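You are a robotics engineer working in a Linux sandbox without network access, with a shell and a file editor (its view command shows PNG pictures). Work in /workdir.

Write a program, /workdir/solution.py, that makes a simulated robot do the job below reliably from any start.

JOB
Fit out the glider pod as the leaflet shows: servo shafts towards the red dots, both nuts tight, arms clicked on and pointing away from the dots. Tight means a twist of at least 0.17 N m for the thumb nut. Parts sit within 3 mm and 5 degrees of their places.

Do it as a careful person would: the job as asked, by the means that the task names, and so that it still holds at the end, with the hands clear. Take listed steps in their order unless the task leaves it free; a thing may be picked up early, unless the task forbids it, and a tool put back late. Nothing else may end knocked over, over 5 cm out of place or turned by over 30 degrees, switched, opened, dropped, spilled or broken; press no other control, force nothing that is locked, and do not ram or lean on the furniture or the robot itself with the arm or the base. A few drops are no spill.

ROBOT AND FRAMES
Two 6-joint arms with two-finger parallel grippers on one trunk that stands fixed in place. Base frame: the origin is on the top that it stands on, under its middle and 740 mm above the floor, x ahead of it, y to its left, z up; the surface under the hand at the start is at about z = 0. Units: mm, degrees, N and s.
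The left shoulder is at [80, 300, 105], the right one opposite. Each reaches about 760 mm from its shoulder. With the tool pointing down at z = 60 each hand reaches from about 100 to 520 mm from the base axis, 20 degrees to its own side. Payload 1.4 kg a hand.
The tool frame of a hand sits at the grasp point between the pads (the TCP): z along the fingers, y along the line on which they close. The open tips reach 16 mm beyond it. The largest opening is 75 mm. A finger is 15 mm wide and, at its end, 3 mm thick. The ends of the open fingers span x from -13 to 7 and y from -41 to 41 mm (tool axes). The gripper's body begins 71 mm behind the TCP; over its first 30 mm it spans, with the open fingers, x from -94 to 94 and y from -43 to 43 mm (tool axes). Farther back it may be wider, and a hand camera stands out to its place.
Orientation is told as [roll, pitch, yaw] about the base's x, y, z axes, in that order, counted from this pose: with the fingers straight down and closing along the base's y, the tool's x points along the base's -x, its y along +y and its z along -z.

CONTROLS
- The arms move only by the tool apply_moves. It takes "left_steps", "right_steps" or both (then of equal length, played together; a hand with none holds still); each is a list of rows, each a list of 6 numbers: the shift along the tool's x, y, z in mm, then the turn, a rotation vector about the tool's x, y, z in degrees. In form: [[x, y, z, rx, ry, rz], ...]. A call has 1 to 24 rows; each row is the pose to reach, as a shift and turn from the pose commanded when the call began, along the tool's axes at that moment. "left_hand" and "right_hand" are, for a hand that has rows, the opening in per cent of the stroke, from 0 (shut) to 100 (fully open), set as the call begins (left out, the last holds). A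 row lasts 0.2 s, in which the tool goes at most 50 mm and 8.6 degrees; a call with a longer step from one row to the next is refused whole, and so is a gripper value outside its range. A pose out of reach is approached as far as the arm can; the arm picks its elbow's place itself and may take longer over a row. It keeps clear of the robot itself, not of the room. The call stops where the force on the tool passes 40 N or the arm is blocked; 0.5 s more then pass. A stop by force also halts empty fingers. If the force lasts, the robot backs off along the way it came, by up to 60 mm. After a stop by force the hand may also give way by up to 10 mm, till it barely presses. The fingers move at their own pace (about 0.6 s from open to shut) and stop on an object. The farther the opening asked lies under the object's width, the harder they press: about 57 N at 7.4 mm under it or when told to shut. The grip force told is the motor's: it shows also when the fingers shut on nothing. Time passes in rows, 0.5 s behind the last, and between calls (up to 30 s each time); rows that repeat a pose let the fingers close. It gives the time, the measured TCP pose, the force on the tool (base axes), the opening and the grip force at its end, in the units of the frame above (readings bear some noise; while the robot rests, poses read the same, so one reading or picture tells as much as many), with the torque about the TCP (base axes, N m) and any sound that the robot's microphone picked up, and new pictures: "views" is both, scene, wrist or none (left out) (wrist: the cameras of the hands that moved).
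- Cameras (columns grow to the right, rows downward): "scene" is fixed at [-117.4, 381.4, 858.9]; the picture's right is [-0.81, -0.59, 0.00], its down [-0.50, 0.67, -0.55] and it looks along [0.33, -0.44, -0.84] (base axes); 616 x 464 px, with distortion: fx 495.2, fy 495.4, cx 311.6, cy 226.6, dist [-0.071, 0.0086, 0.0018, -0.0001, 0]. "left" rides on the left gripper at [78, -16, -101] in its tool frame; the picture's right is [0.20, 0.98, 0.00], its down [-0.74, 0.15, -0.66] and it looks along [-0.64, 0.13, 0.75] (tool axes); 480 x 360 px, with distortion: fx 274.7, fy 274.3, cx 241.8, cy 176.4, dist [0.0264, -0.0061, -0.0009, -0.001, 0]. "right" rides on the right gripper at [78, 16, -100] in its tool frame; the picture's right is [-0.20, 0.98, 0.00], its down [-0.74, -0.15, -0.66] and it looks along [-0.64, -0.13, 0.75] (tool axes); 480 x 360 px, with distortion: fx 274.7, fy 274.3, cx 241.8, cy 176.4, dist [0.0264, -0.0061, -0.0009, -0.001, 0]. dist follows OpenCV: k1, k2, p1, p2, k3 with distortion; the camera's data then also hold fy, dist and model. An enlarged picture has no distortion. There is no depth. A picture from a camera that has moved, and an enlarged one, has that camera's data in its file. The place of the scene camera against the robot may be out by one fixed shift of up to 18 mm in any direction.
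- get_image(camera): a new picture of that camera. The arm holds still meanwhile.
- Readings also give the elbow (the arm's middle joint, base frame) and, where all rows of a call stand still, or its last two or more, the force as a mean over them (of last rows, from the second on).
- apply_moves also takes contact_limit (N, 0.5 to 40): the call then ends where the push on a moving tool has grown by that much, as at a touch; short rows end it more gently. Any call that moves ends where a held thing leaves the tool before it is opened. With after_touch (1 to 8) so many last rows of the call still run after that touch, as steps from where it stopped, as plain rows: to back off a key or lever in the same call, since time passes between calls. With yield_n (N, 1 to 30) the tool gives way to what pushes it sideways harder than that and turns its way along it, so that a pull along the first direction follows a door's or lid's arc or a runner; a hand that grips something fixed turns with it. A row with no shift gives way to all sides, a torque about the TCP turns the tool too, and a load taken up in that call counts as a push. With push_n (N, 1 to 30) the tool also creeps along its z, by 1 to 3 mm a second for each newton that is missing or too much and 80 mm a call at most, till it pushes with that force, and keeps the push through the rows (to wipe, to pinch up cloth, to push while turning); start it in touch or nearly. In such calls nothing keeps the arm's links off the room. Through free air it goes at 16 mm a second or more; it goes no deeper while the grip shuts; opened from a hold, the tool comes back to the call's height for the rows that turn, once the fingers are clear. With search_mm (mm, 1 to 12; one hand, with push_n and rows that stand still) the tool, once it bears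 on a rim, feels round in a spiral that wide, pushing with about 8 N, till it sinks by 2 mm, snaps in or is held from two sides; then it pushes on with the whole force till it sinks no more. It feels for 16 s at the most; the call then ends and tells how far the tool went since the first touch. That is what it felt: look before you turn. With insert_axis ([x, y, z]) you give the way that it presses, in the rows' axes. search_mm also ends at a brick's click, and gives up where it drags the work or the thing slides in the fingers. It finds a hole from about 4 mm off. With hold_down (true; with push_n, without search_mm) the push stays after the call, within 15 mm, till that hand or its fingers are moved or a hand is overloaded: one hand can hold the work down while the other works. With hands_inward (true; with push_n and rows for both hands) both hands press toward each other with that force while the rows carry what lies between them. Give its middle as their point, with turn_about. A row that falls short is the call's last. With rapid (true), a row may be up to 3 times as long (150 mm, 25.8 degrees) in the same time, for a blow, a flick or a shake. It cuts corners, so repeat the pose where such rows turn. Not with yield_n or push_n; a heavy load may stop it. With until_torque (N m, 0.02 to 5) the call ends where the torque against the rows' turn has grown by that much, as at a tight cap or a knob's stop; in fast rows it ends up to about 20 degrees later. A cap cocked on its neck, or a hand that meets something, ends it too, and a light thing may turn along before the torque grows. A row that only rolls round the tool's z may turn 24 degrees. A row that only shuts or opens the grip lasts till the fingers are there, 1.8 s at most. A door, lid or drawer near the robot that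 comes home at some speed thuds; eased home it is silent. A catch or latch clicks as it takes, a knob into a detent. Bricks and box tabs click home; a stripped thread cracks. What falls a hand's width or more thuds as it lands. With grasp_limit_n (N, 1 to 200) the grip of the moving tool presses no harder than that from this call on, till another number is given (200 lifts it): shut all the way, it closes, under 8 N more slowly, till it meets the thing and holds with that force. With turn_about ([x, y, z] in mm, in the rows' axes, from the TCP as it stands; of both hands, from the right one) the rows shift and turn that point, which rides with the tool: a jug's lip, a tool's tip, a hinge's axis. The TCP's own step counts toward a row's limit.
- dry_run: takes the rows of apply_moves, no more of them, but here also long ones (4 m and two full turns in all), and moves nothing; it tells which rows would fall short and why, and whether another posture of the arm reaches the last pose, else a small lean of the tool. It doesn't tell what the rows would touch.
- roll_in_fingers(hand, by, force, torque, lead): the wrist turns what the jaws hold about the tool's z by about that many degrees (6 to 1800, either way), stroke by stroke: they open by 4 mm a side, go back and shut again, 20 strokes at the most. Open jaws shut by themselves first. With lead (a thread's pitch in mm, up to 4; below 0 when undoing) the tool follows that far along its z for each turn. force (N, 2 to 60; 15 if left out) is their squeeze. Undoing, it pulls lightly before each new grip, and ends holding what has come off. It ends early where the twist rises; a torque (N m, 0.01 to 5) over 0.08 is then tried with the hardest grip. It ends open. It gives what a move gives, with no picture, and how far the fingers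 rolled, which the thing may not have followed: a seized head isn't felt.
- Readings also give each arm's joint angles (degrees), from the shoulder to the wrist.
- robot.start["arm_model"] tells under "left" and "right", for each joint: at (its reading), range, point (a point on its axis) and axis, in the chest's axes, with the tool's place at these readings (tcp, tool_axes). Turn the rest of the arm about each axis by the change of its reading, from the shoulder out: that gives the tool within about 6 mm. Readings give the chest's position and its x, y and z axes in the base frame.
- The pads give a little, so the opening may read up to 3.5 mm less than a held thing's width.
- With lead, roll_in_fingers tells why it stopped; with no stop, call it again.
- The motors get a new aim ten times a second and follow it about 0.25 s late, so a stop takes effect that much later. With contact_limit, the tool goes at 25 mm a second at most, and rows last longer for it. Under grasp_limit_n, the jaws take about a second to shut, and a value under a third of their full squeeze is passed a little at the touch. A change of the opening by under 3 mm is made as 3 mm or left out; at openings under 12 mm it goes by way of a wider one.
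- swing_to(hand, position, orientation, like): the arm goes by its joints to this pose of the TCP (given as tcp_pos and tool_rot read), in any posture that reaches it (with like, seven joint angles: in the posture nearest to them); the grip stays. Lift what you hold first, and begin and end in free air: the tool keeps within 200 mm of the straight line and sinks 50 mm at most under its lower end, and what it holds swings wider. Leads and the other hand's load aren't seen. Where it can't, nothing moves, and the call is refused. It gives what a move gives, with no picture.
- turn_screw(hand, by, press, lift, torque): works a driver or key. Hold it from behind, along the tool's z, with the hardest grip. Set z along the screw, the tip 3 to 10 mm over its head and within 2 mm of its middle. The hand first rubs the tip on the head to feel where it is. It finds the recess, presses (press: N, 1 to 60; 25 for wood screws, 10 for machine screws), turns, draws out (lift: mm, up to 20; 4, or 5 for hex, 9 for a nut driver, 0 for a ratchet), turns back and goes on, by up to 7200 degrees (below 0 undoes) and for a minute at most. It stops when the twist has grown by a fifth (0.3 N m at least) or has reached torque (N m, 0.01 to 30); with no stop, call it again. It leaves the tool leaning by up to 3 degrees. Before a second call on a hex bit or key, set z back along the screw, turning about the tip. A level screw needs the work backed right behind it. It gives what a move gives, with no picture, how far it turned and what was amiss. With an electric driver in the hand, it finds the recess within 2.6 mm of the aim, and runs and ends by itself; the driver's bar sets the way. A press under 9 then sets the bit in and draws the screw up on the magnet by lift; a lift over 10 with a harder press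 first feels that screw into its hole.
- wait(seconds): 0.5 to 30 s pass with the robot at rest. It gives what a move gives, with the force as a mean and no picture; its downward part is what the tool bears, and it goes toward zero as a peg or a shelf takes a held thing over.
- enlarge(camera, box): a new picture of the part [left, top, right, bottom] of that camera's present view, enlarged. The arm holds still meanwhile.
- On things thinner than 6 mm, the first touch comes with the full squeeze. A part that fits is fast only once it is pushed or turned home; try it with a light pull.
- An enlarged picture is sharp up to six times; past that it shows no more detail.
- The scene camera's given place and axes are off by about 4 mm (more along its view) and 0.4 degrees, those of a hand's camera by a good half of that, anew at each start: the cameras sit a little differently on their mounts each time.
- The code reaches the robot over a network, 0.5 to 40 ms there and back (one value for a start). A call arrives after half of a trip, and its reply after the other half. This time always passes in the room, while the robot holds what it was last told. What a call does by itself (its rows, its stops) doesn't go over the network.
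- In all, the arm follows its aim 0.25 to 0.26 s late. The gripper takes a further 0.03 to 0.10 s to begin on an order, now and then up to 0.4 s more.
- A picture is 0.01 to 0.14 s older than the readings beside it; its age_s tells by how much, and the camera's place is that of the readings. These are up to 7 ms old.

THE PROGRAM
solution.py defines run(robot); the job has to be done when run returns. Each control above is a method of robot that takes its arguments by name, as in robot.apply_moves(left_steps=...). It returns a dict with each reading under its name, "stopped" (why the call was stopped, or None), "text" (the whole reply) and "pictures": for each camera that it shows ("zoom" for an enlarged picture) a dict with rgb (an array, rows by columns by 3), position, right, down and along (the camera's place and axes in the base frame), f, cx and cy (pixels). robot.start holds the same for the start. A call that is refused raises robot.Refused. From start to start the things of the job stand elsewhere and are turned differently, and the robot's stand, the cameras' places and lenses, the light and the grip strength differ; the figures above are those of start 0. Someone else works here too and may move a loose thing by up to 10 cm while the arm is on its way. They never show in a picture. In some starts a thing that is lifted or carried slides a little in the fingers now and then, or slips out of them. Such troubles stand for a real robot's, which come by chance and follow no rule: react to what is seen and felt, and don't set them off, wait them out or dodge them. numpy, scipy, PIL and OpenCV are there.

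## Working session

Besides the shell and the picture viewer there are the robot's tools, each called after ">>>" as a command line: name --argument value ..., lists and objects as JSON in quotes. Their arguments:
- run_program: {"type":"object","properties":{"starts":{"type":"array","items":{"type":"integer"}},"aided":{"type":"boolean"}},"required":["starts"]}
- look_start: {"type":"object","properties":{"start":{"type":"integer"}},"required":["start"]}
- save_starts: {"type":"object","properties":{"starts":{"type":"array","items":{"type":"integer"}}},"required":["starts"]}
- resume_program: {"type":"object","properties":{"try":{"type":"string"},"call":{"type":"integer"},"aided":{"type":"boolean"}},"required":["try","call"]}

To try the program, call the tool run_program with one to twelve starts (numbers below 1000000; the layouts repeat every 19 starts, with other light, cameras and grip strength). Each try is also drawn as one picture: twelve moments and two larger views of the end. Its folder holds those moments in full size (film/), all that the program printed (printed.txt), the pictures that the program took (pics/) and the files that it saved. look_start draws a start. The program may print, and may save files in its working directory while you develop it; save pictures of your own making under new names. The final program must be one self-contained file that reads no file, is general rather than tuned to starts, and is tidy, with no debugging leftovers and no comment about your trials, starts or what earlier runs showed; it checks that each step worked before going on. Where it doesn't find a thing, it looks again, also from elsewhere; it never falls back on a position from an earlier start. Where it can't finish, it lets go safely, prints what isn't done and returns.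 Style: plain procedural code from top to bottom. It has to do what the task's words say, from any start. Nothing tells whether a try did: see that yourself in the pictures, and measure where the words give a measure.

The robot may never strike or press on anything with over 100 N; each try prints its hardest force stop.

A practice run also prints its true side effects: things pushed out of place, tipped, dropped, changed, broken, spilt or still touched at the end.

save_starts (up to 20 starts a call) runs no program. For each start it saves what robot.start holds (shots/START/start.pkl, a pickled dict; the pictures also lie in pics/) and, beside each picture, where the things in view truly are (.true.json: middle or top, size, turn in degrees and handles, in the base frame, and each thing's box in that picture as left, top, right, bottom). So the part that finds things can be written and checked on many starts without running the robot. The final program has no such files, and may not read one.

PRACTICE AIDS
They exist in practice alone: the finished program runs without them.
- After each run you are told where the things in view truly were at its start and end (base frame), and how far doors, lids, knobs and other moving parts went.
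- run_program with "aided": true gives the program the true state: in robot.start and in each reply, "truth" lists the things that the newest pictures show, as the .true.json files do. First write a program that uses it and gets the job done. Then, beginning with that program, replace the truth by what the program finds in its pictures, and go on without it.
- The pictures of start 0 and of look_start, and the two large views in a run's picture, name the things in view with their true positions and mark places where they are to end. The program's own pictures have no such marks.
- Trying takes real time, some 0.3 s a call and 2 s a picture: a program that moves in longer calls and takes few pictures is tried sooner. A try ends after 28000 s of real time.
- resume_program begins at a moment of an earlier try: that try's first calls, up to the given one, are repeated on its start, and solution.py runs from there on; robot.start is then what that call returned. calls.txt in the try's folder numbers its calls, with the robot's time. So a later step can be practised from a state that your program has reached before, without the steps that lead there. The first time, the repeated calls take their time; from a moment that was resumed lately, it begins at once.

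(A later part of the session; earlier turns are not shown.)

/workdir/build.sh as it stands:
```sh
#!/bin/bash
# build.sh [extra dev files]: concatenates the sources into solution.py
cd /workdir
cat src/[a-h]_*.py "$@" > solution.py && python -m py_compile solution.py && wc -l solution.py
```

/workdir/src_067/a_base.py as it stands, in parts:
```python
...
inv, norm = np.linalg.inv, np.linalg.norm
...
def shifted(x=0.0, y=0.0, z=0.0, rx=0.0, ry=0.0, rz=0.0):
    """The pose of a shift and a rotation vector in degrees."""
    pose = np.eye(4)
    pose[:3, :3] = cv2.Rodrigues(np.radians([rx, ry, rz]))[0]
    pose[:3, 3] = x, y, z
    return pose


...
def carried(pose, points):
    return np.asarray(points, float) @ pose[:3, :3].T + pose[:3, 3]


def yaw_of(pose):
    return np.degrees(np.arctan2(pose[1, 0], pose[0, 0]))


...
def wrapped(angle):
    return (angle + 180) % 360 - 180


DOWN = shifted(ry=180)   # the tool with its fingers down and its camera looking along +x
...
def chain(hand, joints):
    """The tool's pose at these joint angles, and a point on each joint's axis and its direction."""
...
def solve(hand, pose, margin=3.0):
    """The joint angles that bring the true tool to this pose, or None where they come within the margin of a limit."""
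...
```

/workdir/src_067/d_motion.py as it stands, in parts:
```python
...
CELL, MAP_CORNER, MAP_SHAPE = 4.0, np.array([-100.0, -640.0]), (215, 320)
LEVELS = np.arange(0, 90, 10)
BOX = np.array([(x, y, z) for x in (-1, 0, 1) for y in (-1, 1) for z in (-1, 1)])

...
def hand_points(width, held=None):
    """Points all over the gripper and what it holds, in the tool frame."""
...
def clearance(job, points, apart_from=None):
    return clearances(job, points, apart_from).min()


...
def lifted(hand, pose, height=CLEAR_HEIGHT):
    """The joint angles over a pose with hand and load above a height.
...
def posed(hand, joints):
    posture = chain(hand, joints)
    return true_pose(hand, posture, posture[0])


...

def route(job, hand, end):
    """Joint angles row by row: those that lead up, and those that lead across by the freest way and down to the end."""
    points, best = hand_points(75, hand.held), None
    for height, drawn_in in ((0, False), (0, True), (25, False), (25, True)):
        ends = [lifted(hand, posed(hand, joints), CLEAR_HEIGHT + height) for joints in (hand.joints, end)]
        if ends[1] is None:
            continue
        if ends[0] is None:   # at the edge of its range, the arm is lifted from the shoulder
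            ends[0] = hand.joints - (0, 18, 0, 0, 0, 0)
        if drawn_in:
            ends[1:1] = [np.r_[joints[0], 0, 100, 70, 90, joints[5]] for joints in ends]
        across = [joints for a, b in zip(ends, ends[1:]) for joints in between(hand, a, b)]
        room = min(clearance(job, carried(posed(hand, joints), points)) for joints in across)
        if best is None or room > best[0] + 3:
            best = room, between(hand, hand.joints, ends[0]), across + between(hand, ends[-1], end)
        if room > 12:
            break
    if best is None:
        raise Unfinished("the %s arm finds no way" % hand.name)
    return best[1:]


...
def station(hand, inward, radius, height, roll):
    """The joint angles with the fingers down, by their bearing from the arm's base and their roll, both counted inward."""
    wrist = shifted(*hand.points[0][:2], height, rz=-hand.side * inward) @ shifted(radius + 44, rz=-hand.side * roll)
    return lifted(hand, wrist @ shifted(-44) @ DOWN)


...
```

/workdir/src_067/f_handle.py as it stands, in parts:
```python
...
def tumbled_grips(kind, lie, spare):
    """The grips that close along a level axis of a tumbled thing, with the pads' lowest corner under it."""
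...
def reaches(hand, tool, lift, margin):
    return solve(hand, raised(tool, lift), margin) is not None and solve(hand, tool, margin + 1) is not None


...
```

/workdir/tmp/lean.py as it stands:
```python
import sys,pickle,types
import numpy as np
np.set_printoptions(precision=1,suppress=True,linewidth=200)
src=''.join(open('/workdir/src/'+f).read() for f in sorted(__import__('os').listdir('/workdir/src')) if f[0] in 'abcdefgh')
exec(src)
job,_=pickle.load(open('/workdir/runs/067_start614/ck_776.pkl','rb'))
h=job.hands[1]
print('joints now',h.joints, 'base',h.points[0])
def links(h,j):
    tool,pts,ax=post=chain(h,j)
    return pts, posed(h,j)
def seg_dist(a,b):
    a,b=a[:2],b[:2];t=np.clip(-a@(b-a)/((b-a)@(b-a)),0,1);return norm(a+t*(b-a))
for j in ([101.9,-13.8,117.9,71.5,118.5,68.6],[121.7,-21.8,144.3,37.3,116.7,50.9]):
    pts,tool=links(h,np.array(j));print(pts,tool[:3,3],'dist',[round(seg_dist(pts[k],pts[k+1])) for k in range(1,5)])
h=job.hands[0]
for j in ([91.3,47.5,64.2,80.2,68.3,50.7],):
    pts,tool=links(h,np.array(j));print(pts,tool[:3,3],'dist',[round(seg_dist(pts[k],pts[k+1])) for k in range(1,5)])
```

```bash
cd /workdir; cat >> tmp/lean.py <<'EOF'
print('-----')
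h=job.hands[1];nut=[t for t in job.things if t.kind=='nut' and t.state!='fitted'][0]
print(yaw_of(nut.pose),h.width)
h.width=43
for spin in range(0,360,30):
    pose=nut.pose@shifted(rz=spin)
    if abs(wrapped(yaw_of(pose)+135))>16: continue
    for g in tumbled_grips('nut',nut.lie,19):
        if g.lean!=34: continue
        tool=pose@g.pose;end=lifted(h,tool)
        if end is None or not reaches(h,tool,g.over,2.5): continue
        print('grip',yaw_of(pose),solve(h,tool),'hover',end)
        up,on=route(job,h,end)
        for j in (up+on)[::2]:
            pts,t=links(h,j);print('   ',j,t[:3,3],[round(seg_dist(pts[k],pts[k+1])) for k in range(1,5)],round(clearance(job,carried(t,hand_points(75)))))
EOF
python tmp/lean.py | sed -n '/-----/,$p'
```

```text
-----
-105.00000000000001 75.0
grip -135.0 [125.2  -9.8 139.7  44.8 123.1  79.2] hover [124.9 -15.8 121.1  69.3 123.   78.9]
    [118.9 -21.8 124.2  78.8  89.6 -70.6] [  -6.9 -139.5  113.5] [287, 149, 122, 122] 47
    [119.3 -21.4 124.   78.2  91.6 -61.5] [  -3.6 -141.   114.6] [287, 149, 122, 122] 50
    [119.7 -21.  123.8  77.6  93.8 -51.7] [  -1.2 -142.6  115.7] [287, 148, 121, 121] 50
    [120.1 -20.6 123.6  76.9  96.3 -40.7] [  -0.1 -144.3  116.6] [287, 148, 121, 121] 46
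    [120.6 -20.1 123.3  76.1  99.1 -28.2] [  -0.6 -145.5  117.2] [287, 147, 121, 121] 36
    [121.2 -19.5 123.   75.2 102.2 -14.3] [  -3.2 -145.6  117.1] [287, 147, 121, 121] 18
    [121.8 -19.  122.7  74.3 105.5   0.4] [  -7.8 -143.8  116.3] [287, 146, 122, 122] 16
    [122.4 -18.4 122.4  73.3 108.8  15.3] [ -14.1 -139.5  115. ] [287, 146, 122, 122] 21
    [122.9 -17.8 122.1  72.4 112.   29.7] [ -20.9 -132.7  113.6] [287, 146, 123, 123] 27
    [123.5 -17.3 121.8  71.6 115.   42.9] [ -27.3 -124.   112.5] [287, 146, 124, 124] 27
    [123.9 -16.8 121.6  70.8 117.6  54.7] [ -32.9 -114.5  112.1] [287, 146, 125, 124] 31
    [124.4 -16.4 121.4  70.2 119.9  65. ] [ -37.5 -104.9  112.4] [287, 146, 126, 124] 24
    [124.7 -16.  121.2  69.6 122.   74.4] [-41.2 -95.2 113.4] [288, 146, 127, 124] 15
    [124.9 -15.8 121.1  69.3 123.   78.9] [-42.8 -90.4 114.1] [288, 146, 127, 124] 11
```

```bash
cd /workdir; python - <<'EOF'
p='src/d_motion.py';s=open(p).read()
s=s.replace('''def route(job, hand, end):
    """Joint angles row by row: those that lead up, and those that lead across by the freest way and down to the end."""
    points, best = hand_points(75, hand.held), None
    for height, drawn_in in ((0, False), (0, True), (25, False), (25, True)):
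''','''def room_at(job, hand, joints, points):
    """How far these points of the hand are from everything, and the forearm and the wrist from the trunk."""
    links = chain(hand, joints)[1][2:, :2]
    from_trunk = norm(np.linspace(links[:-1], links[1:], 8), axis=2).min() - 55
    return min(from_trunk, clearance(job, carried(posed(hand, joints), points)))


def route(job, hand, end):
    """Joint angles row by row: those that lead up, and those that lead across by the freest way and down to the end."""
    points, best = hand_points(75, hand.held), None
    for height, fold in ((0, None), (0, DRAWN_IN), (25, None), (25, DRAWN_IN), (25, TUCKED)):
''')
s=s.replace('''        if drawn_in:
            ends[1:1] = [np.r_[joints[0], 0, 100, 70, 90, joints[5]] for joints in ends]
''','''        if fold:
            ends[1:1] = [np.r_[joints[0], fold, joints[5]] for joints in ends]
''')
s=s.replace('''        room = min(clearance(job, carried(posed(hand, joints), points)) for joints in across)
''','''        room = min(room_at(job, hand, joints, points) for joints in across)
''')
s=s.replace('''LEVELS = np.arange(0, 90, 10)
''','''DRAWN_IN, TUCKED = (0, 100, 70, 90), (-20, 115, 80, 90)   # the middle joints' angles that keep the hand off the leaflet and the trunk
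LEVELS = np.arange(0, 90, 10)
''')
open(p,'w').write(s)
EOF
cat > tmp/lean2.py <<'EOF'
exec(open('/workdir/tmp/lean.py').read().split("print('joints now'")[0])
def links(h,j):
    tool,pts,ax=post=chain(h,j)
    return pts, posed(h,j)
def seg_dist(a,b):
    a,b=a[:2],b[:2];t=np.clip(-a@(b-a)/((b-a)@(b-a)),0,1);return norm(a+t*(b-a))
def show(h,end):
    up,on=route(job,h,end);P=hand_points(75,h.held)
    print('rows',len(up),len(on))
    for j in (up+on)[::4]+on[-1:]:
        pts,t=links(h,j);print('   ',j,t[:3,3],[round(seg_dist(pts[k],pts[k+1])) for k in range(1,5)],round(clearance(job,carried(t,P))),round(carried(t,P)[:,2].min()))
h=job.hands[1];h.width=43
pk=station(h,-25,190,145,0);print('park',pk,h.limits.T)
h.joints=pk;h.read=chain(h,pk)[0]
show(h,np.array([124.9,-15.8,121.1,69.3,123.,78.9]))
h.joints=np.array([121.7,-21.8,144.3,37.3,116.7,50.9]);h.read=chain(h,h.joints)[0]
show(h,solve(h,shifted(135,90,40,rz=80)@shifted(ry=-34)@DOWN,0.5))
h=job.hands[0];h.width=43;pk=station(h,-25,190,145,0);h.joints=pk
show(h,lifted(h,posed(h,np.array([91.3,47.5,64.2,80.2,68.3,50.7]))))
EOF
python tmp/lean2.py
```

```text
park [-19.2  -3.7 104.1  82.9  90.5   6.8] [[-148.  -88.    2.  -88.    2. -118.]
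 [ 173.  118.  175.   88.  178.  118.]]
rows 1 24
    [-19.2  -3.7 104.1  82.9  90.5   6.7] [ 232.2 -380.2  144.9] [307, 307, 487, 482] 119 130
    [ -4.3 -20.  115.   80.   90.   14.2] [ 204.5 -315.8  149.2] [295, 295, 394, 400] 82 132
    [ 35.  -20.  115.   80.   90.   33.9] [ 168.3 -192.   149.2] [298, 280, 286, 288] 62 131
    [ 81.8 -20.  115.   80.   90.   57.3] [  31.5 -117.2  148.7] [287, 150, 120, 120] 25 129
    [117.6 -20.  115.   80.   90.   75.2] [ -89.7 -146.8  148.7] [287, 143, 110, 110] 28 129
    [124.8 -17.9 115.2  77.5 106.5  78.8] [ -77.1 -125.3  137.3] [288, 152, 130, 130] 31 119
    [124.9 -15.8 121.1  69.3 123.   78.9] [-42.7 -90.6 113.9] [288, 146, 127, 124] 11 98
    [124.9 -15.8 121.1  69.3 123.   78.9] [-42.7 -90.6 113.9] [288, 146, 127, 124] 11 98
rows 4 22
    [121.6 -22.5 139.7  42.5 116.7  50.8] [-40.5 -86.1  57.5] [287, 162, 122, 122] 17 41
    [121.4 -24.1 121.3  65.  112.3  50.6] [ -46.3 -100.6  137.2] [287, 163, 123, 123] 33 120
    [121.4 -20.  115.   80.   90.   50.6] [ -84.3 -164.7  146.8] [287, 151, 122, 122] 34 128
    [ 83.8 -20.  115.   80.   90.    7.1] [  53.9 -139.5  146.8] [287, 145, 114, 114] 16 131
    [ 76.5 -10.3 108.4  67.5  88.9  -1.3] [100.  -62.7 145.7] [288, 139, 128, 128] 13 129
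    [76.5  5.4 97.9 47.4 87.2 -1.3] [130.   68.  140.4] [266, 128, 130, 146] 40 124
    [ 76.7  11.6 110.2  26.3  87.   -1.1] [135.8  93.   60.1] [241, 127, 132, 156] 17 44
    [ 76.7  12.5 114.   21.6  87.1  -1.1] [135.   90.   39.9] [238, 127, 131, 154] 10 24
rows 1 28
    [-30.1  -9.  108.2  79.3  90.2  -5.1] [232.2 380.5 145. ] [292, 292, 490, 492] 106 130
    [-16.1  -3.5 102.5  79.9  87.5   1.3] [275.  332.8 149.4] [308, 308, 480, 481] 90 133
    [ 1.   3.3 95.6 80.6 84.1  9.1] [307.1 254.5 152.2] [310, 314, 455, 453] 90 133
    [21.9 11.5 87.1 81.5 80.  18.6] [305.2 141.8 151.5] [301, 301, 402, 398] 79 130
    [44.2 20.3 78.1 82.5 75.6 28.7] [245.8  23.8 145.7] [263, 257, 324, 316] 53 123
    [64.2 28.2 70.  83.3 71.6 37.8] [143.6 -57.7 136.2] [210, 184, 239, 228] 53 113
    [80.4 34.5 63.4 84.  68.4 45.2] [ 35.7 -92.1 125.7] [159, 109, 173, 162] -11 103
    [90.7 38.6 59.3 84.5 66.4 49.9] [-40.  -95.6 117.8] [129, 56, 146, 137] 9 95
    [90.7 38.6 59.3 84.5 66.4 49.9] [-40.  -95.6 117.8] [129, 56, 146, 137] 9 95
```

```bash
cd /workdir; rm -rf src_067; cp -r src src_068; ./build.sh; cp solution.py tmp/solution_plain_068.py; python -m pyflakes solution.py 2>&1 | head; grep -nE "open\(|pickle|truth|RESUME|log\.txt" solution.py; awk 'length>140' solution.py | wc -l
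```

```text
1964 solution.py
python3.13: No module named pyflakes
0
```

>>> run_program --starts '[630,631,632,633,634,635,636,637,638,639,640,641]'

```text
start 630: the program ran to its end; ended at 1182 s after 1004 calls; force stops 0; side effects: none; picture: runs/068_start630/film.png
truly, at the start (base frame, mm): standard servo middle [152.0, 159.0, 23.0], turned -113.0 degrees; standard servo middle [307.0, 97.0, 23.0], turned 35.0 degrees; standard servo middle [401.0, -82.0, 23.0], turned 45.0 degrees; clamp frame middle [314.0, -185.0, 18.0], turned -90.0 degrees; receiver battery middle [289.0, -37.0, 15.0], turned 66.0 degrees; servo arm middle [182.0, -343.0, 21.0], turned -90.0 degrees; servo arm middle [234.0, -343.0, 21.0], turned -90.0 degrees; servo arm middle [286.0, -343.0, 21.0], turned -90.0 degrees; thumb nut middle [241.0, -278.0, 7.0], turned -135.0 degrees; thumb nut middle [380.0, -350.0, 7.0], turned -139.0 degrees; trailing edge strip middle [294.0, 305.0, 18.0], turned 0.0 degrees; top spar middle [294.0, 274.0, 15.0], turned 0.0 degrees; leading edge strip middle [294.0, 336.0, 20.0], turned 0.0 degrees; top spar middle [294.0, 243.0, 15.0], turned 0.0 degrees; slotted spar middle [294.0, 367.0, 19.0], turned 0.0 degrees; slotted spar middle [294.0, 398.0, 19.0], turned 0.0 degrees
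truly, at the end (base frame, mm): standard servo middle [185.0, -55.0, 53.0], turned -90.0 degrees; standard servo middle [185.0, -145.0, 53.0], turned -90.0 degrees; standard servo middle [185.0, -100.0, 53.0], turned -90.0 degrees; clamp frame middle [185.0, -99.0, 60.0], turned 90.0 degrees; receiver battery middle [185.0, 51.0, 57.0], turned 90.0 degrees; servo arm middle [184.0, -54.0, 76.0], turned -93.0 degrees; servo arm middle [185.0, -100.0, 76.0], turned -89.0 degrees; servo arm middle [185.0, -145.0, 76.0], turned -90.0 degrees; thumb nut middle [185.0, -10.0, 69.0], turned -40.0 degrees; thumb nut middle [185.0, -190.0, 69.0], turned -86.0 degrees; slotted spar middle [294.0, 367.0, 19.0], turned 0.0 degrees; slotted spar middle [294.0, 398.0, 19.0], turned 0.0 degrees; leading edge strip middle [294.0, 336.0, 20.0], turned 0.0 degrees; trailing edge strip middle [294.0, 305.0, 18.0], turned 0.0 degrees; top spar middle [294.0, 274.0, 15.0], turned 0.0 degrees; top spar middle [294.0, 243.0, 15.0], turned 0.0 degrees
The pod is fitted out.

start 631: the program ran to its end; ended at 1248 s after 999 calls; force stops 0; side effects: none; picture: runs/068_start631/film.png
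truly, at the start (base frame, mm): standard servo middle [403.0, -26.0, 23.0], turned 162.0 degrees; standard servo middle [346.0, 158.0, 23.0], turned -53.0 degrees; standard servo middle [477.0, 23.0, 23.0], turned -149.0 degrees; clamp frame middle [414.0, -185.0, 18.0], turned -90.0 degrees; receiver battery middle [487.0, 98.0, 15.0], turned 79.0 degrees; servo arm middle [282.0, -343.0, 21.0], turned -90.0 degrees; servo arm middle [334.0, -343.0, 21.0], turned -90.0 degrees; servo arm middle [386.0, -343.0, 21.0], turned -90.0 degrees; thumb nut middle [466.0, -384.0, 7.0], turned 119.0 degrees; thumb nut middle [221.0, -276.0, 7.0], turned 153.0 degrees; trailing edge strip middle [394.0, 305.0, 18.0], turned 0.0 degrees; top spar middle [394.0, 274.0, 15.0], turned 0.0 degrees; leading edge strip middle [394.0, 336.0, 20.0], turned 0.0 degrees; top spar middle [394.0, 243.0, 15.0], turned 0.0 degrees; slotted spar middle [394.0, 367.0, 19.0], turned 0.0 degrees; slotted spar middle [394.0, 398.0, 19.0], turned 0.0 degrees
truly, at the end (base frame, mm): standard servo middle [285.0, -100.0, 53.0], turned -90.0 degrees; standard servo middle [285.0, -145.0, 53.0], turned -90.0 degrees; standard servo middle [285.0, -55.0, 53.0], turned -90.0 degrees; clamp frame middle [285.0, -100.0, 60.0], turned 90.0 degrees; receiver battery middle [285.0, 51.0, 57.0], turned -90.0 degrees; servo arm middle [285.0, -55.0, 76.0], turned -90.0 degrees; servo arm middle [285.0, -100.0, 76.0], turned -89.0 degrees; servo arm middle [284.0, -145.0, 76.0], turned -90.0 degrees; thumb nut middle [285.0, -190.0, 69.0], turned 135.0 degrees; thumb nut middle [285.0, -10.0, 69.0], turned -83.0 degrees; slotted spar middle [394.0, 367.0, 19.0], turned 0.0 degrees; leading edge strip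 middle [394.0, 336.0, 20.0], turned 0.0 degrees; trailing edge strip middle [394.0, 305.0, 18.0], turned 0.0 degrees; top spar middle [394.0, 274.0, 15.0], turned 0.0 degrees; top spar middle [394.0, 243.0, 15.0], turned 0.0 degrees
The pod is fitted out.

start 632: the program ran to its end; ended at 1291 s after 1052 calls; force stops 0; side effects: none; picture: runs/068_start632/film.png
truly, at the start (base frame, mm): standard servo middle [408.0, 261.0, 23.0], turned 137.0 degrees; standard servo middle [337.0, 189.0, 23.0], turned -28.0 degrees; standard servo middle [264.0, 288.0, 23.0], turned 23.0 degrees; clamp frame middle [314.0, -85.0, 18.0], turned -90.0 degrees; receiver battery middle [300.0, 97.0, 15.0], turned -119.0 degrees; servo arm middle [234.0, -243.0, 21.0], turned -90.0 degrees; servo arm middle [286.0, -243.0, 21.0], turned -90.0 degrees; thumb nut middle [275.0, -360.0, 7.0], turned 73.0 degrees; top spar middle [294.0, 343.0, 15.0], turned 0.0 degrees; top spar middle [294.0, 374.0, 15.0], turned 0.0 degrees; trailing edge strip middle [294.0, 405.0, 18.0], turned 0.0 degrees; leading edge strip middle [294.0, 436.0, 20.0], turned 0.0 degrees; slotted spar middle [294.0, 467.0, 19.0], turned 0.0 degrees; slotted spar middle [294.0, 498.0, 19.0], turned 0.0 degrees; glider leaflet middle [544.0, -6.0, 133.0], turned -88.0 degrees; locating rod middle [401.0, 625.0, 23.0], turned -90.0 degrees
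truly, at the end (base frame, mm): standard servo middle [185.0, 45.0, 53.0], turned -90.0 degrees; standard servo middle [185.0, -45.0, 53.0], turned -90.0 degrees; standard servo middle [185.0, 0.0, 53.0], turned -90.0 degrees; clamp frame middle [186.0, 0.0, 60.0], turned -90.0 degrees; receiver battery middle [186.0, 153.0, 57.0], turned -90.0 degrees; servo arm middle [185.0, 0.0, 76.0], turned -90.0 degrees; servo arm middle [184.0, -45.0, 76.0], turned -90.0 degrees; servo arm middle [185.0, 45.0, 76.0], turned -91.0 degrees; thumb nut middle [185.0, -90.0, 69.0], turned 140.0 degrees; thumb nut middle [185.0, 90.0, 69.0], turned 121.0 degrees; top spar middle [294.0, 374.0, 15.0], turned 0.0 degrees; trailing edge strip middle [294.0, 405.0, 18.0], turned 0.0 degrees; top spar middle [294.0, 343.0, 15.0], turned 0.0 degrees; leading edge strip middle [294.0, 436.0, 20.0], turned 0.0 degrees; slotted spar middle [294.0, 467.0, 19.0], turned 0.0 degrees; slotted spar middle [294.0, 498.0, 19.0], turned 0.0 degrees
The pod is fitted out.

start 633: the program ran to its end; ended at 1222 s after 1043 calls; force stops 0; side effects: none; picture: runs/068_start633/film.png
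truly, at the start (base frame, mm): standard servo middle [451.0, 36.0, 23.0], turned -123.0 degrees; standard servo middle [507.0, 335.0, 23.0], turned 77.0 degrees; clamp frame middle [364.0, -35.0, 18.0], turned -90.0 degrees; receiver battery middle [417.0, 265.0, 15.0], turned 14.0 degrees; servo arm middle [232.0, -193.0, 21.0], turned -90.0 degrees; servo arm middle [284.0, -193.0, 21.0], turned -90.0 degrees; servo arm middle [336.0, -193.0, 21.0], turned -90.0 degrees; thumb nut middle [356.0, 103.0, 7.0], turned -13.0 degrees; thumb nut middle [52.0, -100.0, 7.0], turned 97.0 degrees; top spar middle [344.0, 393.0, 15.0], turned 0.0 degrees; top spar middle [344.0, 424.0, 15.0], turned 0.0 degrees; trailing edge strip middle [344.0, 455.0, 18.0], turned 0.0 degrees; leading edge strip middle [344.0, 486.0, 20.0], turned 0.0 degrees; slotted spar middle [344.0, 517.0, 19.0], turned 0.0 degrees; slotted spar middle [344.0, 548.0, 19.0], turned 0.0 degrees; glider leaflet middle [603.0, -15.0, 133.0], turned -90.0 degrees
truly, at the end (base frame, mm): standard servo middle [235.0, 5.0, 53.0], turned -90.0 degrees; standard servo middle [235.0, 50.0, 53.0], turned -90.0 degrees; standard servo middle [235.0, 95.0, 53.0], turned -90.0 degrees; clamp frame middle [234.0, 50.0, 60.0], turned -90.0 degrees; receiver battery middle [235.0, 201.0, 57.0], turned -90.0 degrees; servo arm middle [235.0, 95.0, 76.0], turned -90.0 degrees; servo arm middle [234.0, 51.0, 76.0], turned -91.0 degrees; servo arm middle [234.0, 5.0, 76.0], turned -90.0 degrees; thumb nut middle [235.0, -40.0, 69.0], turned -21.0 degrees; thumb nut middle [235.0, 140.0, 69.0], turned 1.0 degrees; top spar middle [344.0, 393.0, 15.0], turned 0.0 degrees; top spar middle [344.0, 424.0, 15.0],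 turned 0.0 degrees; trailing edge strip middle [344.0, 455.0, 18.0], turned 0.0 degrees; leading edge strip middle [344.0, 486.0, 20.0], turned 0.0 degrees; slotted spar middle [344.0, 517.0, 19.0], turned 0.0 degrees; slotted spar middle [344.0, 548.0, 19.0], turned 0.0 degrees
The pod is fitted out.

start 634: the program ran to its end; ended at 1200 s after 1015 calls; force stops 0; side effects: none; picture: runs/068_start634/film.png
truly, at the start (base frame, mm): standard servo middle [303.0, 262.0, 23.0], turned -162.0 degrees; standard servo middle [482.0, 133.0, 23.0], turned -111.0 degrees; standard servo middle [389.0, 95.0, 23.0], turned -35.0 degrees; clamp frame middle [414.0, -85.0, 18.0], turned -90.0 degrees; receiver battery middle [496.0, -5.0, 15.0], turned -110.0 degrees; servo arm middle [282.0, -243.0, 21.0], turned -90.0 degrees; servo arm middle [334.0, -243.0, 21.0], turned -90.0 degrees; servo arm middle [386.0, -243.0, 21.0], turned -90.0 degrees; thumb nut middle [496.0, -155.0, 7.0], turned -139.0 degrees; thumb nut middle [357.0, -166.0, 7.0], turned -6.0 degrees; top spar middle [394.0, 343.0, 15.0], turned 0.0 degrees; top spar middle [394.0, 374.0, 15.0], turned 0.0 degrees; trailing edge strip middle [394.0, 405.0, 18.0], turned 0.0 degrees; leading edge strip middle [394.0, 436.0, 20.0], turned 0.0 degrees; slotted spar middle [394.0, 467.0, 19.0], turned 0.0 degrees; slotted spar middle [394.0, 498.0, 19.0], turned 0.0 degrees
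truly, at the end (base frame, mm): standard servo middle [285.0, 45.0, 53.0], turned -90.0 degrees; standard servo middle [285.0, 0.0, 53.0], turned -90.0 degrees; standard servo middle [285.0, -45.0, 53.0], turned -90.0 degrees; clamp frame middle [286.0, 0.0, 60.0], turned -90.0 degrees; receiver battery middle [284.0, 152.0, 57.0], turned -90.0 degrees; servo arm middle [285.0, 45.0, 76.0], turned -91.0 degrees; servo arm middle [285.0, 0.0, 76.0], turned -90.0 degrees; servo arm middle [285.0, -45.0, 76.0], turned -90.0 degrees; thumb nut middle [285.0, 90.0, 69.0], turned 71.0 degrees; thumb nut middle [285.0, -90.0, 69.0], turned 2.0 degrees; top spar middle [394.0, 374.0, 15.0], turned 0.0 degrees; trailing edge strip middle [394.0, 405.0, 18.0], turned 0.0 degrees; top spar middle [394.0, 343.0, 15.0], turned 0.0 degrees; leading edge strip middle [394.0, 436.0, 20.0], turned 0.0 degrees; slotted spar middle [394.0, 467.0, 19.0], turned 0.0 degrees; slotted spar middle [394.0, 498.0, 19.0], turned 0.0 degrees
The pod is fitted out.

start 635: the program ran to its end; ended at 1156 s after 1150 calls; force stops 0; side effects: none; picture: runs/068_start635/film.png
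truly, at the start (base frame, mm): standard servo middle [490.0, -164.0, 23.0], turned -151.0 degrees; standard servo middle [367.0, 82.0, 23.0], turned 112.0 degrees; standard servo middle [461.0, 178.0, 23.0], turned -161.0 degrees; clamp frame middle [414.0, -185.0, 18.0], turned -90.0 degrees; receiver battery middle [482.0, -291.0, 15.0], turned -88.0 degrees; servo arm middle [282.0, -343.0, 21.0], turned -90.0 degrees; servo arm middle [334.0, -343.0, 21.0], turned -90.0 degrees; servo arm middle [386.0, -343.0, 21.0], turned -90.0 degrees; thumb nut middle [104.0, -134.0, 7.0], turned 0.0 degrees; trailing edge strip middle [394.0, 305.0, 18.0], turned 0.0 degrees; top spar middle [394.0, 274.0, 15.0], turned 0.0 degrees; leading edge strip middle [394.0, 336.0, 20.0], turned 0.0 degrees; top spar middle [394.0, 243.0, 15.0], turned 0.0 degrees; slotted spar middle [394.0, 367.0, 19.0], turned 0.0 degrees; slotted spar middle [394.0, 398.0, 19.0], turned 0.0 degrees; wing joiner rod middle [467.0, 525.0, 24.0], turned -90.0 degrees
truly, at the end (base frame, mm): standard servo middle [285.0, -55.0, 53.0], turned -90.0 degrees; standard servo middle [285.0, -145.0, 53.0], turned -90.0 degrees; standard servo middle [285.0, -100.0, 53.0], turned -90.0 degrees; clamp frame middle [285.0, -99.0, 60.0], turned -90.0 degrees; receiver battery middle [286.0, 51.0, 57.0], turned -90.0 degrees; servo arm middle [285.0, -100.0, 76.0], turned -90.0 degrees; servo arm middle [285.0, -145.0, 76.0], turned -90.0 degrees; servo arm middle [285.0, -55.0, 76.0], turned -90.0 degrees; thumb nut middle [285.0, -190.0, 69.0], turned 8.0 degrees; thumb nut middle [285.0, -10.0, 69.0], turned -172.0 degrees; slotted spar middle [394.0, 367.0, 19.0], turned 0.0 degrees; leading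 edge strip middle [394.0, 336.0, 20.0], turned 0.0 degrees; slotted spar middle [394.0, 398.0, 19.0], turned 0.0 degrees; trailing edge strip middle [394.0, 305.0, 18.0], turned 0.0 degrees; top spar middle [394.0, 274.0, 15.0], turned 0.0 degrees; top spar middle [394.0, 243.0, 15.0], turned 0.0 degrees
The pod is fitted out.

start 636: the program ran to its end; ended at 1351 s after 1001 calls; force stops 0; side effects: none; picture: runs/068_start636/film.png
truly, at the start (base frame, mm): standard servo middle [529.0, 341.0, 23.0], turned -118.0 degrees; standard servo middle [430.0, 380.0, 23.0], turned 89.0 degrees; standard servo middle [406.0, 174.0, 23.0], turned -73.0 degrees; clamp frame middle [414.0, 15.0, 18.0], turned -90.0 degrees; receiver battery middle [493.0, 171.0, 15.0], turned 129.0 degrees; servo arm middle [282.0, -143.0, 21.0], turned -90.0 degrees; servo arm middle [334.0, -143.0, 21.0], turned -90.0 degrees; servo arm middle [386.0, -143.0, 21.0], turned -90.0 degrees; thumb nut middle [352.0, -281.0, 7.0], turned 131.0 degrees; thumb nut middle [488.0, -92.0, 7.0], turned 81.0 degrees; top spar middle [394.0, 443.0, 15.0], turned 0.0 degrees; top spar middle [394.0, 474.0, 15.0], turned 0.0 degrees; trailing edge strip middle [394.0, 505.0, 18.0], turned 0.0 degrees; leading edge strip middle [394.0, 536.0, 20.0], turned 0.0 degrees; slotted spar middle [394.0, 567.0, 19.0], turned 0.0 degrees; slotted spar middle [394.0, 598.0, 19.0], turned 0.0 degrees
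truly, at the end (base frame, mm): standard servo middle [285.0, 100.0, 53.0], turned -90.0 degrees; standard servo middle [285.0, 145.0, 53.0], turned -90.0 degrees; standard servo middle [285.0, 55.0, 53.0], turned -90.0 degrees; clamp frame middle [284.0, 101.0, 60.0], turned -90.0 degrees; receiver battery middle [285.0, 253.0, 57.0], turned 90.0 degrees; servo arm middle [285.0, 145.0, 76.0], turned -91.0 degrees; servo arm middle [285.0, 100.0, 76.0], turned -89.0 degrees; servo arm middle [285.0, 55.0, 76.0], turned -89.0 degrees; thumb nut middle [285.0, 10.0, 69.0], turned -158.0 degrees; thumb nut middle [285.0, 190.0, 69.0], turned -157.0 degrees; top spar middle [394.0, 443.0, 15.0], turned 0.0 degrees; top spar middle [394.0, 474.0, 15.0], turned 0.0 degrees; trailing edge strip middle [394.0, 505.0, 18.0], turned 0.0 degrees; leading edge strip middle [394.0, 536.0, 20.0], turned 0.0 degrees; slotted spar middle [394.0, 567.0, 19.0], turned 0.0 degrees; slotted spar middle [394.0, 598.0, 19.0], turned 0.0 degrees
The pod is fitted out.

start 637: the program ran to its end; ended at 1313 s after 1139 calls; force stops 0; side effects: none; picture: runs/068_start637/film.png
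truly, at the start (base frame, mm): standard servo middle [350.0, 331.0, 23.0], turned -117.0 degrees; standard servo middle [397.0, 216.0, 23.0], turned 125.0 degrees; standard servo middle [546.0, 315.0, 23.0], turned -169.0 degrees; clamp frame middle [414.0, -35.0, 18.0], turned -90.0 degrees; receiver battery middle [267.0, 314.0, 15.0], turned -20.0 degrees; servo arm middle [282.0, -193.0, 21.0], turned -90.0 degrees; servo arm middle [334.0, -193.0, 21.0], turned -90.0 degrees; servo arm middle [386.0, -193.0, 21.0], turned -90.0 degrees; thumb nut middle [271.0, -335.0, 7.0], turned 26.0 degrees; thumb nut middle [475.0, -190.0, 7.0], turned -93.0 degrees; top spar middle [394.0, 393.0, 15.0], turned 0.0 degrees; top spar middle [394.0, 424.0, 15.0], turned 0.0 degrees; trailing edge strip middle [394.0, 455.0, 18.0], turned 0.0 degrees; leading edge strip middle [394.0, 486.0, 20.0], turned 0.0 degrees; slotted spar middle [394.0, 517.0, 19.0], turned 0.0 degrees; slotted spar middle [394.0, 548.0, 19.0], turned 0.0 degrees
truly, at the end (base frame, mm): standard servo middle [285.0, 5.0, 53.0], turned -90.0 degrees; standard servo middle [285.0, 50.0, 53.0], turned -90.0 degrees; standard servo middle [285.0, 95.0, 53.0], turned -90.0 degrees; clamp frame middle [285.0, 49.0, 60.0], turned -90.0 degrees; receiver battery middle [285.0, 201.0, 57.0], turned -91.0 degrees; servo arm middle [285.0, 95.0, 76.0], turned -90.0 degrees; servo arm middle [285.0, 5.0, 76.0], turned -90.0 degrees; servo arm middle [285.0, 50.0, 76.0], turned -89.0 degrees; thumb nut middle [285.0, -40.0, 69.0], turned 92.0 degrees; thumb nut middle [285.0, 140.0, 69.0], turned 89.0 degrees; top spar middle [394.0, 393.0, 15.0], turned 0.0 degrees; top spar middle [394.0, 424.0, 15.0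], turned 0.0 degrees; trailing edge strip middle [394.0, 455.0, 18.0], turned 0.0 degrees; leading edge strip middle [394.0, 486.0, 20.0], turned 0.0 degrees; slotted spar middle [394.0, 517.0, 19.0], turned 0.0 degrees; slotted spar middle [394.0, 548.0, 19.0], turned 0.0 degrees
The pod is fitted out.

start 638: the program ran to its end; ended at 1392 s after 986 calls; force stops 0; side effects: none; picture: runs/068_start638/film.png
truly, at the start (base frame, mm): standard servo middle [355.0, 378.0, 23.0], turned -128.0 degrees; standard servo middle [438.0, 341.0, 23.0], turned -5.0 degrees; standard servo middle [472.0, 127.0, 23.0], turned 4.0 degrees; clamp frame middle [414.0, 15.0, 18.0], turned -90.0 degrees; receiver battery middle [391.0, 184.0, 15.0], turned -105.0 degrees; servo arm middle [282.0, -143.0, 21.0], turned -90.0 degrees; servo arm middle [334.0, -143.0, 21.0], turned -90.0 degrees; servo arm middle [386.0, -143.0, 21.0], turned -90.0 degrees; thumb nut middle [335.0, -179.0, 15.0], turned -165.0 degrees; thumb nut middle [353.0, -8.0, 7.0], turned -139.0 degrees; top spar middle [394.0, 443.0, 15.0], turned 0.0 degrees; top spar middle [394.0, 474.0, 15.0], turned 0.0 degrees; trailing edge strip middle [394.0, 505.0, 18.0], turned 0.0 degrees; leading edge strip middle [394.0, 536.0, 20.0], turned 0.0 degrees; slotted spar middle [394.0, 567.0, 19.0], turned 0.0 degrees; glider leaflet middle [654.0, 115.0, 133.0], turned -90.0 degrees
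truly, at the end (base frame, mm): standard servo middle [285.0, 100.0, 53.0], turned -90.0 degrees; standard servo middle [285.0, 145.0, 53.0], turned -90.0 degrees; standard servo middle [285.0, 55.0, 53.0], turned -90.0 degrees; clamp frame middle [286.0, 100.0, 60.0], turned -90.0 degrees; receiver battery middle [285.0, 252.0, 57.0], turned 90.0 degrees; servo arm middle [285.0, 145.0, 76.0], turned -90.0 degrees; servo arm middle [285.0, 100.0, 76.0], turned -89.0 degrees; servo arm middle [285.0, 55.0, 76.0], turned -90.0 degrees; thumb nut middle [285.0, 10.0, 69.0], turned -96.0 degrees; thumb nut middle [285.0, 190.0, 69.0], turned 156.0 degrees; top spar middle [394.0, 443.0, 15.0], turned 0.0 degrees; top spar middle [394.0, 474.0, 15.0], turned 0.0 degrees; trailing edge strip middle [394.0, 505.0, 18.0], turned 0.0 degrees; leading edge strip middle [394.0, 536.0, 20.0], turned 0.0 degrees; slotted spar middle [394.0, 567.0, 19.0], turned 0.0 degrees; slotted spar middle [394.0, 598.0, 19.0], turned 0.0 degrees
The pod is fitted out.

start 639: the program ran to its end; ended at 1612 s after 1458 calls; force stops 0; side effects: none; picture: runs/068_start639/film.png
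truly, at the start (base frame, mm): standard servo middle [440.0, 201.0, 23.0], turned -95.0 degrees; standard servo middle [474.0, 320.0, 23.0], turned -139.0 degrees; standard servo middle [101.0, 48.0, 23.0], turned -68.0 degrees; clamp frame middle [414.0, 15.0, 18.0], turned -90.0 degrees; receiver battery middle [492.0, -66.0, 15.0], turned 27.0 degrees; servo arm middle [282.0, -143.0, 21.0], turned -90.0 degrees; servo arm middle [334.0, -143.0, 21.0], turned -90.0 degrees; servo arm middle [386.0, -143.0, 21.0], turned -90.0 degrees; thumb nut middle [149.0, -111.0, 7.0], turned -177.0 degrees; thumb nut middle [498.0, -146.0, 7.0], turned -54.0 degrees; top spar middle [394.0, 443.0, 15.0], turned 0.0 degrees; top spar middle [394.0, 474.0, 15.0], turned 0.0 degrees; trailing edge strip middle [394.0, 505.0, 18.0], turned 0.0 degrees; leading edge strip middle [394.0, 536.0, 20.0], turned 0.0 degrees; slotted spar middle [394.0, 567.0, 19.0], turned 0.0 degrees; slotted spar middle [394.0, 598.0, 19.0], turned 0.0 degrees
truly, at the end (base frame, mm): standard servo middle [285.0, 55.0, 53.0], turned -90.0 degrees; standard servo middle [285.0, 100.0, 53.0], turned -90.0 degrees; standard servo middle [285.0, 145.0, 53.0], turned -90.0 degrees; clamp frame middle [285.0, 99.0, 60.0], turned -90.0 degrees; receiver battery middle [285.0, 252.0, 57.0], turned 90.0 degrees; servo arm middle [285.0, 145.0, 76.0], turned -89.0 degrees; servo arm middle [285.0, 100.0, 76.0], turned -89.0 degrees; servo arm middle [285.0, 55.0, 76.0], turned -90.0 degrees; thumb nut middle [285.0, 10.0, 69.0], turned -137.0 degrees; thumb nut middle [285.0, 190.0, 69.0], turned 32.0 degrees; top spar middle [394.0, 443.0, 15.0], turned 0.0 degrees; top spar middle [394.0, 474.0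, 15.0], turned 0.0 degrees; trailing edge strip middle [394.0, 505.0, 18.0], turned 0.0 degrees; leading edge strip middle [394.0, 536.0, 20.0], turned 0.0 degrees; slotted spar middle [394.0, 567.0, 19.0], turned 0.0 degrees; slotted spar middle [394.0, 598.0, 19.0], turned 0.0 degrees
The pod is fitted out.

start 640: the program ran to its end; ended at 1321 s after 1101 calls; force stops 0; side effects: none; picture: runs/068_start640/film.png
truly, at the start (base frame, mm): standard servo middle [323.0, 294.0, 23.0], turned 1.0 degrees; standard servo middle [480.0, 20.0, 23.0], turned -157.0 degrees; standard servo middle [389.0, 197.0, 23.0], turned -15.0 degrees; clamp frame middle [414.0, -35.0, 18.0], turned -90.0 degrees; receiver battery middle [452.0, 181.0, 15.0], turned 108.0 degrees; servo arm middle [282.0, -193.0, 21.0], turned -90.0 degrees; servo arm middle [334.0, -193.0, 21.0], turned -90.0 degrees; servo arm middle [386.0, -193.0, 21.0], turned -90.0 degrees; thumb nut middle [411.0, -247.0, 15.0], turned 14.0 degrees; thumb nut middle [336.0, -123.0, 7.0], turned 151.0 degrees; top spar middle [394.0, 393.0, 15.0], turned 0.0 degrees; top spar middle [394.0, 424.0, 15.0], turned 0.0 degrees; trailing edge strip middle [394.0, 455.0, 18.0], turned 0.0 degrees; leading edge strip middle [394.0, 486.0, 20.0], turned 0.0 degrees; slotted spar middle [394.0, 517.0, 19.0], turned 0.0 degrees; slotted spar middle [394.0, 548.0, 19.0], turned 0.0 degrees
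truly, at the end (base frame, mm): standard servo middle [285.0, 95.0, 53.0], turned -90.0 degrees; standard servo middle [285.0, 50.0, 53.0], turned -90.0 degrees; standard servo middle [285.0, 5.0, 53.0], turned -90.0 degrees; clamp frame middle [286.0, 51.0, 60.0], turned -90.0 degrees; receiver battery middle [284.0, 202.0, 57.0], turned -90.0 degrees; servo arm middle [285.0, 95.0, 76.0], turned -89.0 degrees; servo arm middle [285.0, 50.0, 76.0], turned -89.0 degrees; servo arm middle [284.0, 5.0, 76.0], turned -89.0 degrees; thumb nut middle [285.0, 140.0, 69.0], turned -152.0 degrees; thumb nut middle [285.0, -40.0, 69.0], turned -161.0 degrees; top spar middle [394.0, 393.0, 15.0], turned 0.0 degrees; top spar middle [394.0, 424.0, 15.0], turned 0.0 degrees; trailing edge strip middle [394.0, 455.0, 18.0], turned 0.0 degrees; leading edge strip middle [394.0, 486.0, 20.0], turned 0.0 degrees; slotted spar middle [394.0, 517.0, 19.0], turned 0.0 degrees; slotted spar middle [394.0, 548.0, 19.0], turned 0.0 degrees
The pod is fitted out.

start 641: the program ran to its end; ended at 1245 s after 1085 calls; force stops 0; side effects: none; picture: runs/068_start641/film.png
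truly, at the start (base frame, mm): standard servo middle [294.0, 269.0, 23.0], turned -69.0 degrees; standard servo middle [398.0, 82.0, 23.0], turned -25.0 degrees; standard servo middle [349.0, -248.0, 23.0], turned 105.0 degrees; clamp frame middle [314.0, -85.0, 18.0], turned -90.0 degrees; receiver battery middle [405.0, 218.0, 15.0], turned 173.0 degrees; servo arm middle [182.0, -243.0, 21.0], turned -90.0 degrees; servo arm middle [234.0, -243.0, 21.0], turned -90.0 degrees; servo arm middle [286.0, -243.0, 21.0], turned -90.0 degrees; thumb nut middle [208.0, -176.0, 7.0], turned 38.0 degrees; thumb nut middle [227.0, -306.0, 15.0], turned 144.0 degrees; top spar middle [294.0, 343.0, 15.0], turned 0.0 degrees; top spar middle [294.0, 374.0, 15.0], turned 0.0 degrees; trailing edge strip middle [294.0, 405.0, 18.0], turned 0.0 degrees; leading edge strip middle [294.0, 436.0, 20.0], turned 0.0 degrees; slotted spar middle [294.0, 467.0, 19.0], turned 0.0 degrees; slotted spar middle [294.0, 498.0, 19.0], turned 0.0 degrees
truly, at the end (base frame, mm): standard servo middle [185.0, -45.0, 53.0], turned -90.0 degrees; standard servo middle [185.0, 45.0, 53.0], turned -90.0 degrees; standard servo middle [185.0, 0.0, 53.0], turned -90.0 degrees; clamp frame middle [186.0, 0.0, 60.0], turned -90.0 degrees; receiver battery middle [185.0, 152.0, 57.0], turned 90.0 degrees; servo arm middle [185.0, -45.0, 76.0], turned -89.0 degrees; servo arm middle [185.0, 0.0, 76.0], turned -89.0 degrees; servo arm middle [185.0, 45.0, 76.0], turned -89.0 degrees; thumb nut middle [185.0, 90.0, 69.0], turned -133.0 degrees; thumb nut middle [185.0, -90.0, 69.0], turned 68.0 degrees; top spar middle [294.0, 374.0, 15.0], turned 0.0 degrees; top spar middle [294.0, 343.0, 15.0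], turned 0.0 degrees; trailing edge strip middle [294.0, 405.0, 18.0], turned 0.0 degrees; leading edge strip middle [294.0, 436.0, 20.0], turned 0.0 degrees; glider leaflet middle [538.0, -63.0, 133.0], turned -90.0 degrees
The pod is fitted out.
```

```bash
cd /workdir; cmp solution.py tmp/solution_plain_068.py && cmp solution.py runs/068_start630/solution.py && echo same; grep -n "BAY\b.*=\|POCKETS.*=\|STUDS.*=" solution.py | head -4; ls runs/068_start630 runs/068_start630/film; python - <<'EOF'
from PIL import Image
import glob
tiles=[]
for s in range(630,642):
    im=Image.open('runs/068_start%d/film.png'%s).convert('RGB')
    f=sorted(glob.glob('runs/068_start%d/film/*.png'%s))[-1]
    tiles.append(Image.open(f).convert('RGB'))
print(tiles[0].size)
W,H=tiles[0].size
out=Image.new('RGB',(4*480,3*360))
for k,t in enumerate(tiles): out.paste(t.crop((W*0.2,H*0.2,W*0.8,H*0.8)).resize((480,360),Image.LANCZOS),((k%4)*480,(k//4)*360))
out.save('tmp/ends_068.png')
EOF
```

```text
same
188:POCKETS = (-45, 0, 45)
189:STUDS = (-90, 90)
190:BAY = 152
254:    rows = [polygon(box_corners(0, BAY, 18.4, 30), DECK, DARK, gap=5),
runs/068_start630:
calls.txt
film
film.png
pics
printed.txt
solution.py

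runs/068_start630/film:
00_0s.png
01_37s.png
02_78s.png
03_121s.png
04_175s.png
05_255s.png
06_398s.png
07_556s.png
08_734s.png
09_871s.png
10_1021s.png
11_1182s.png
(640, 400)
```

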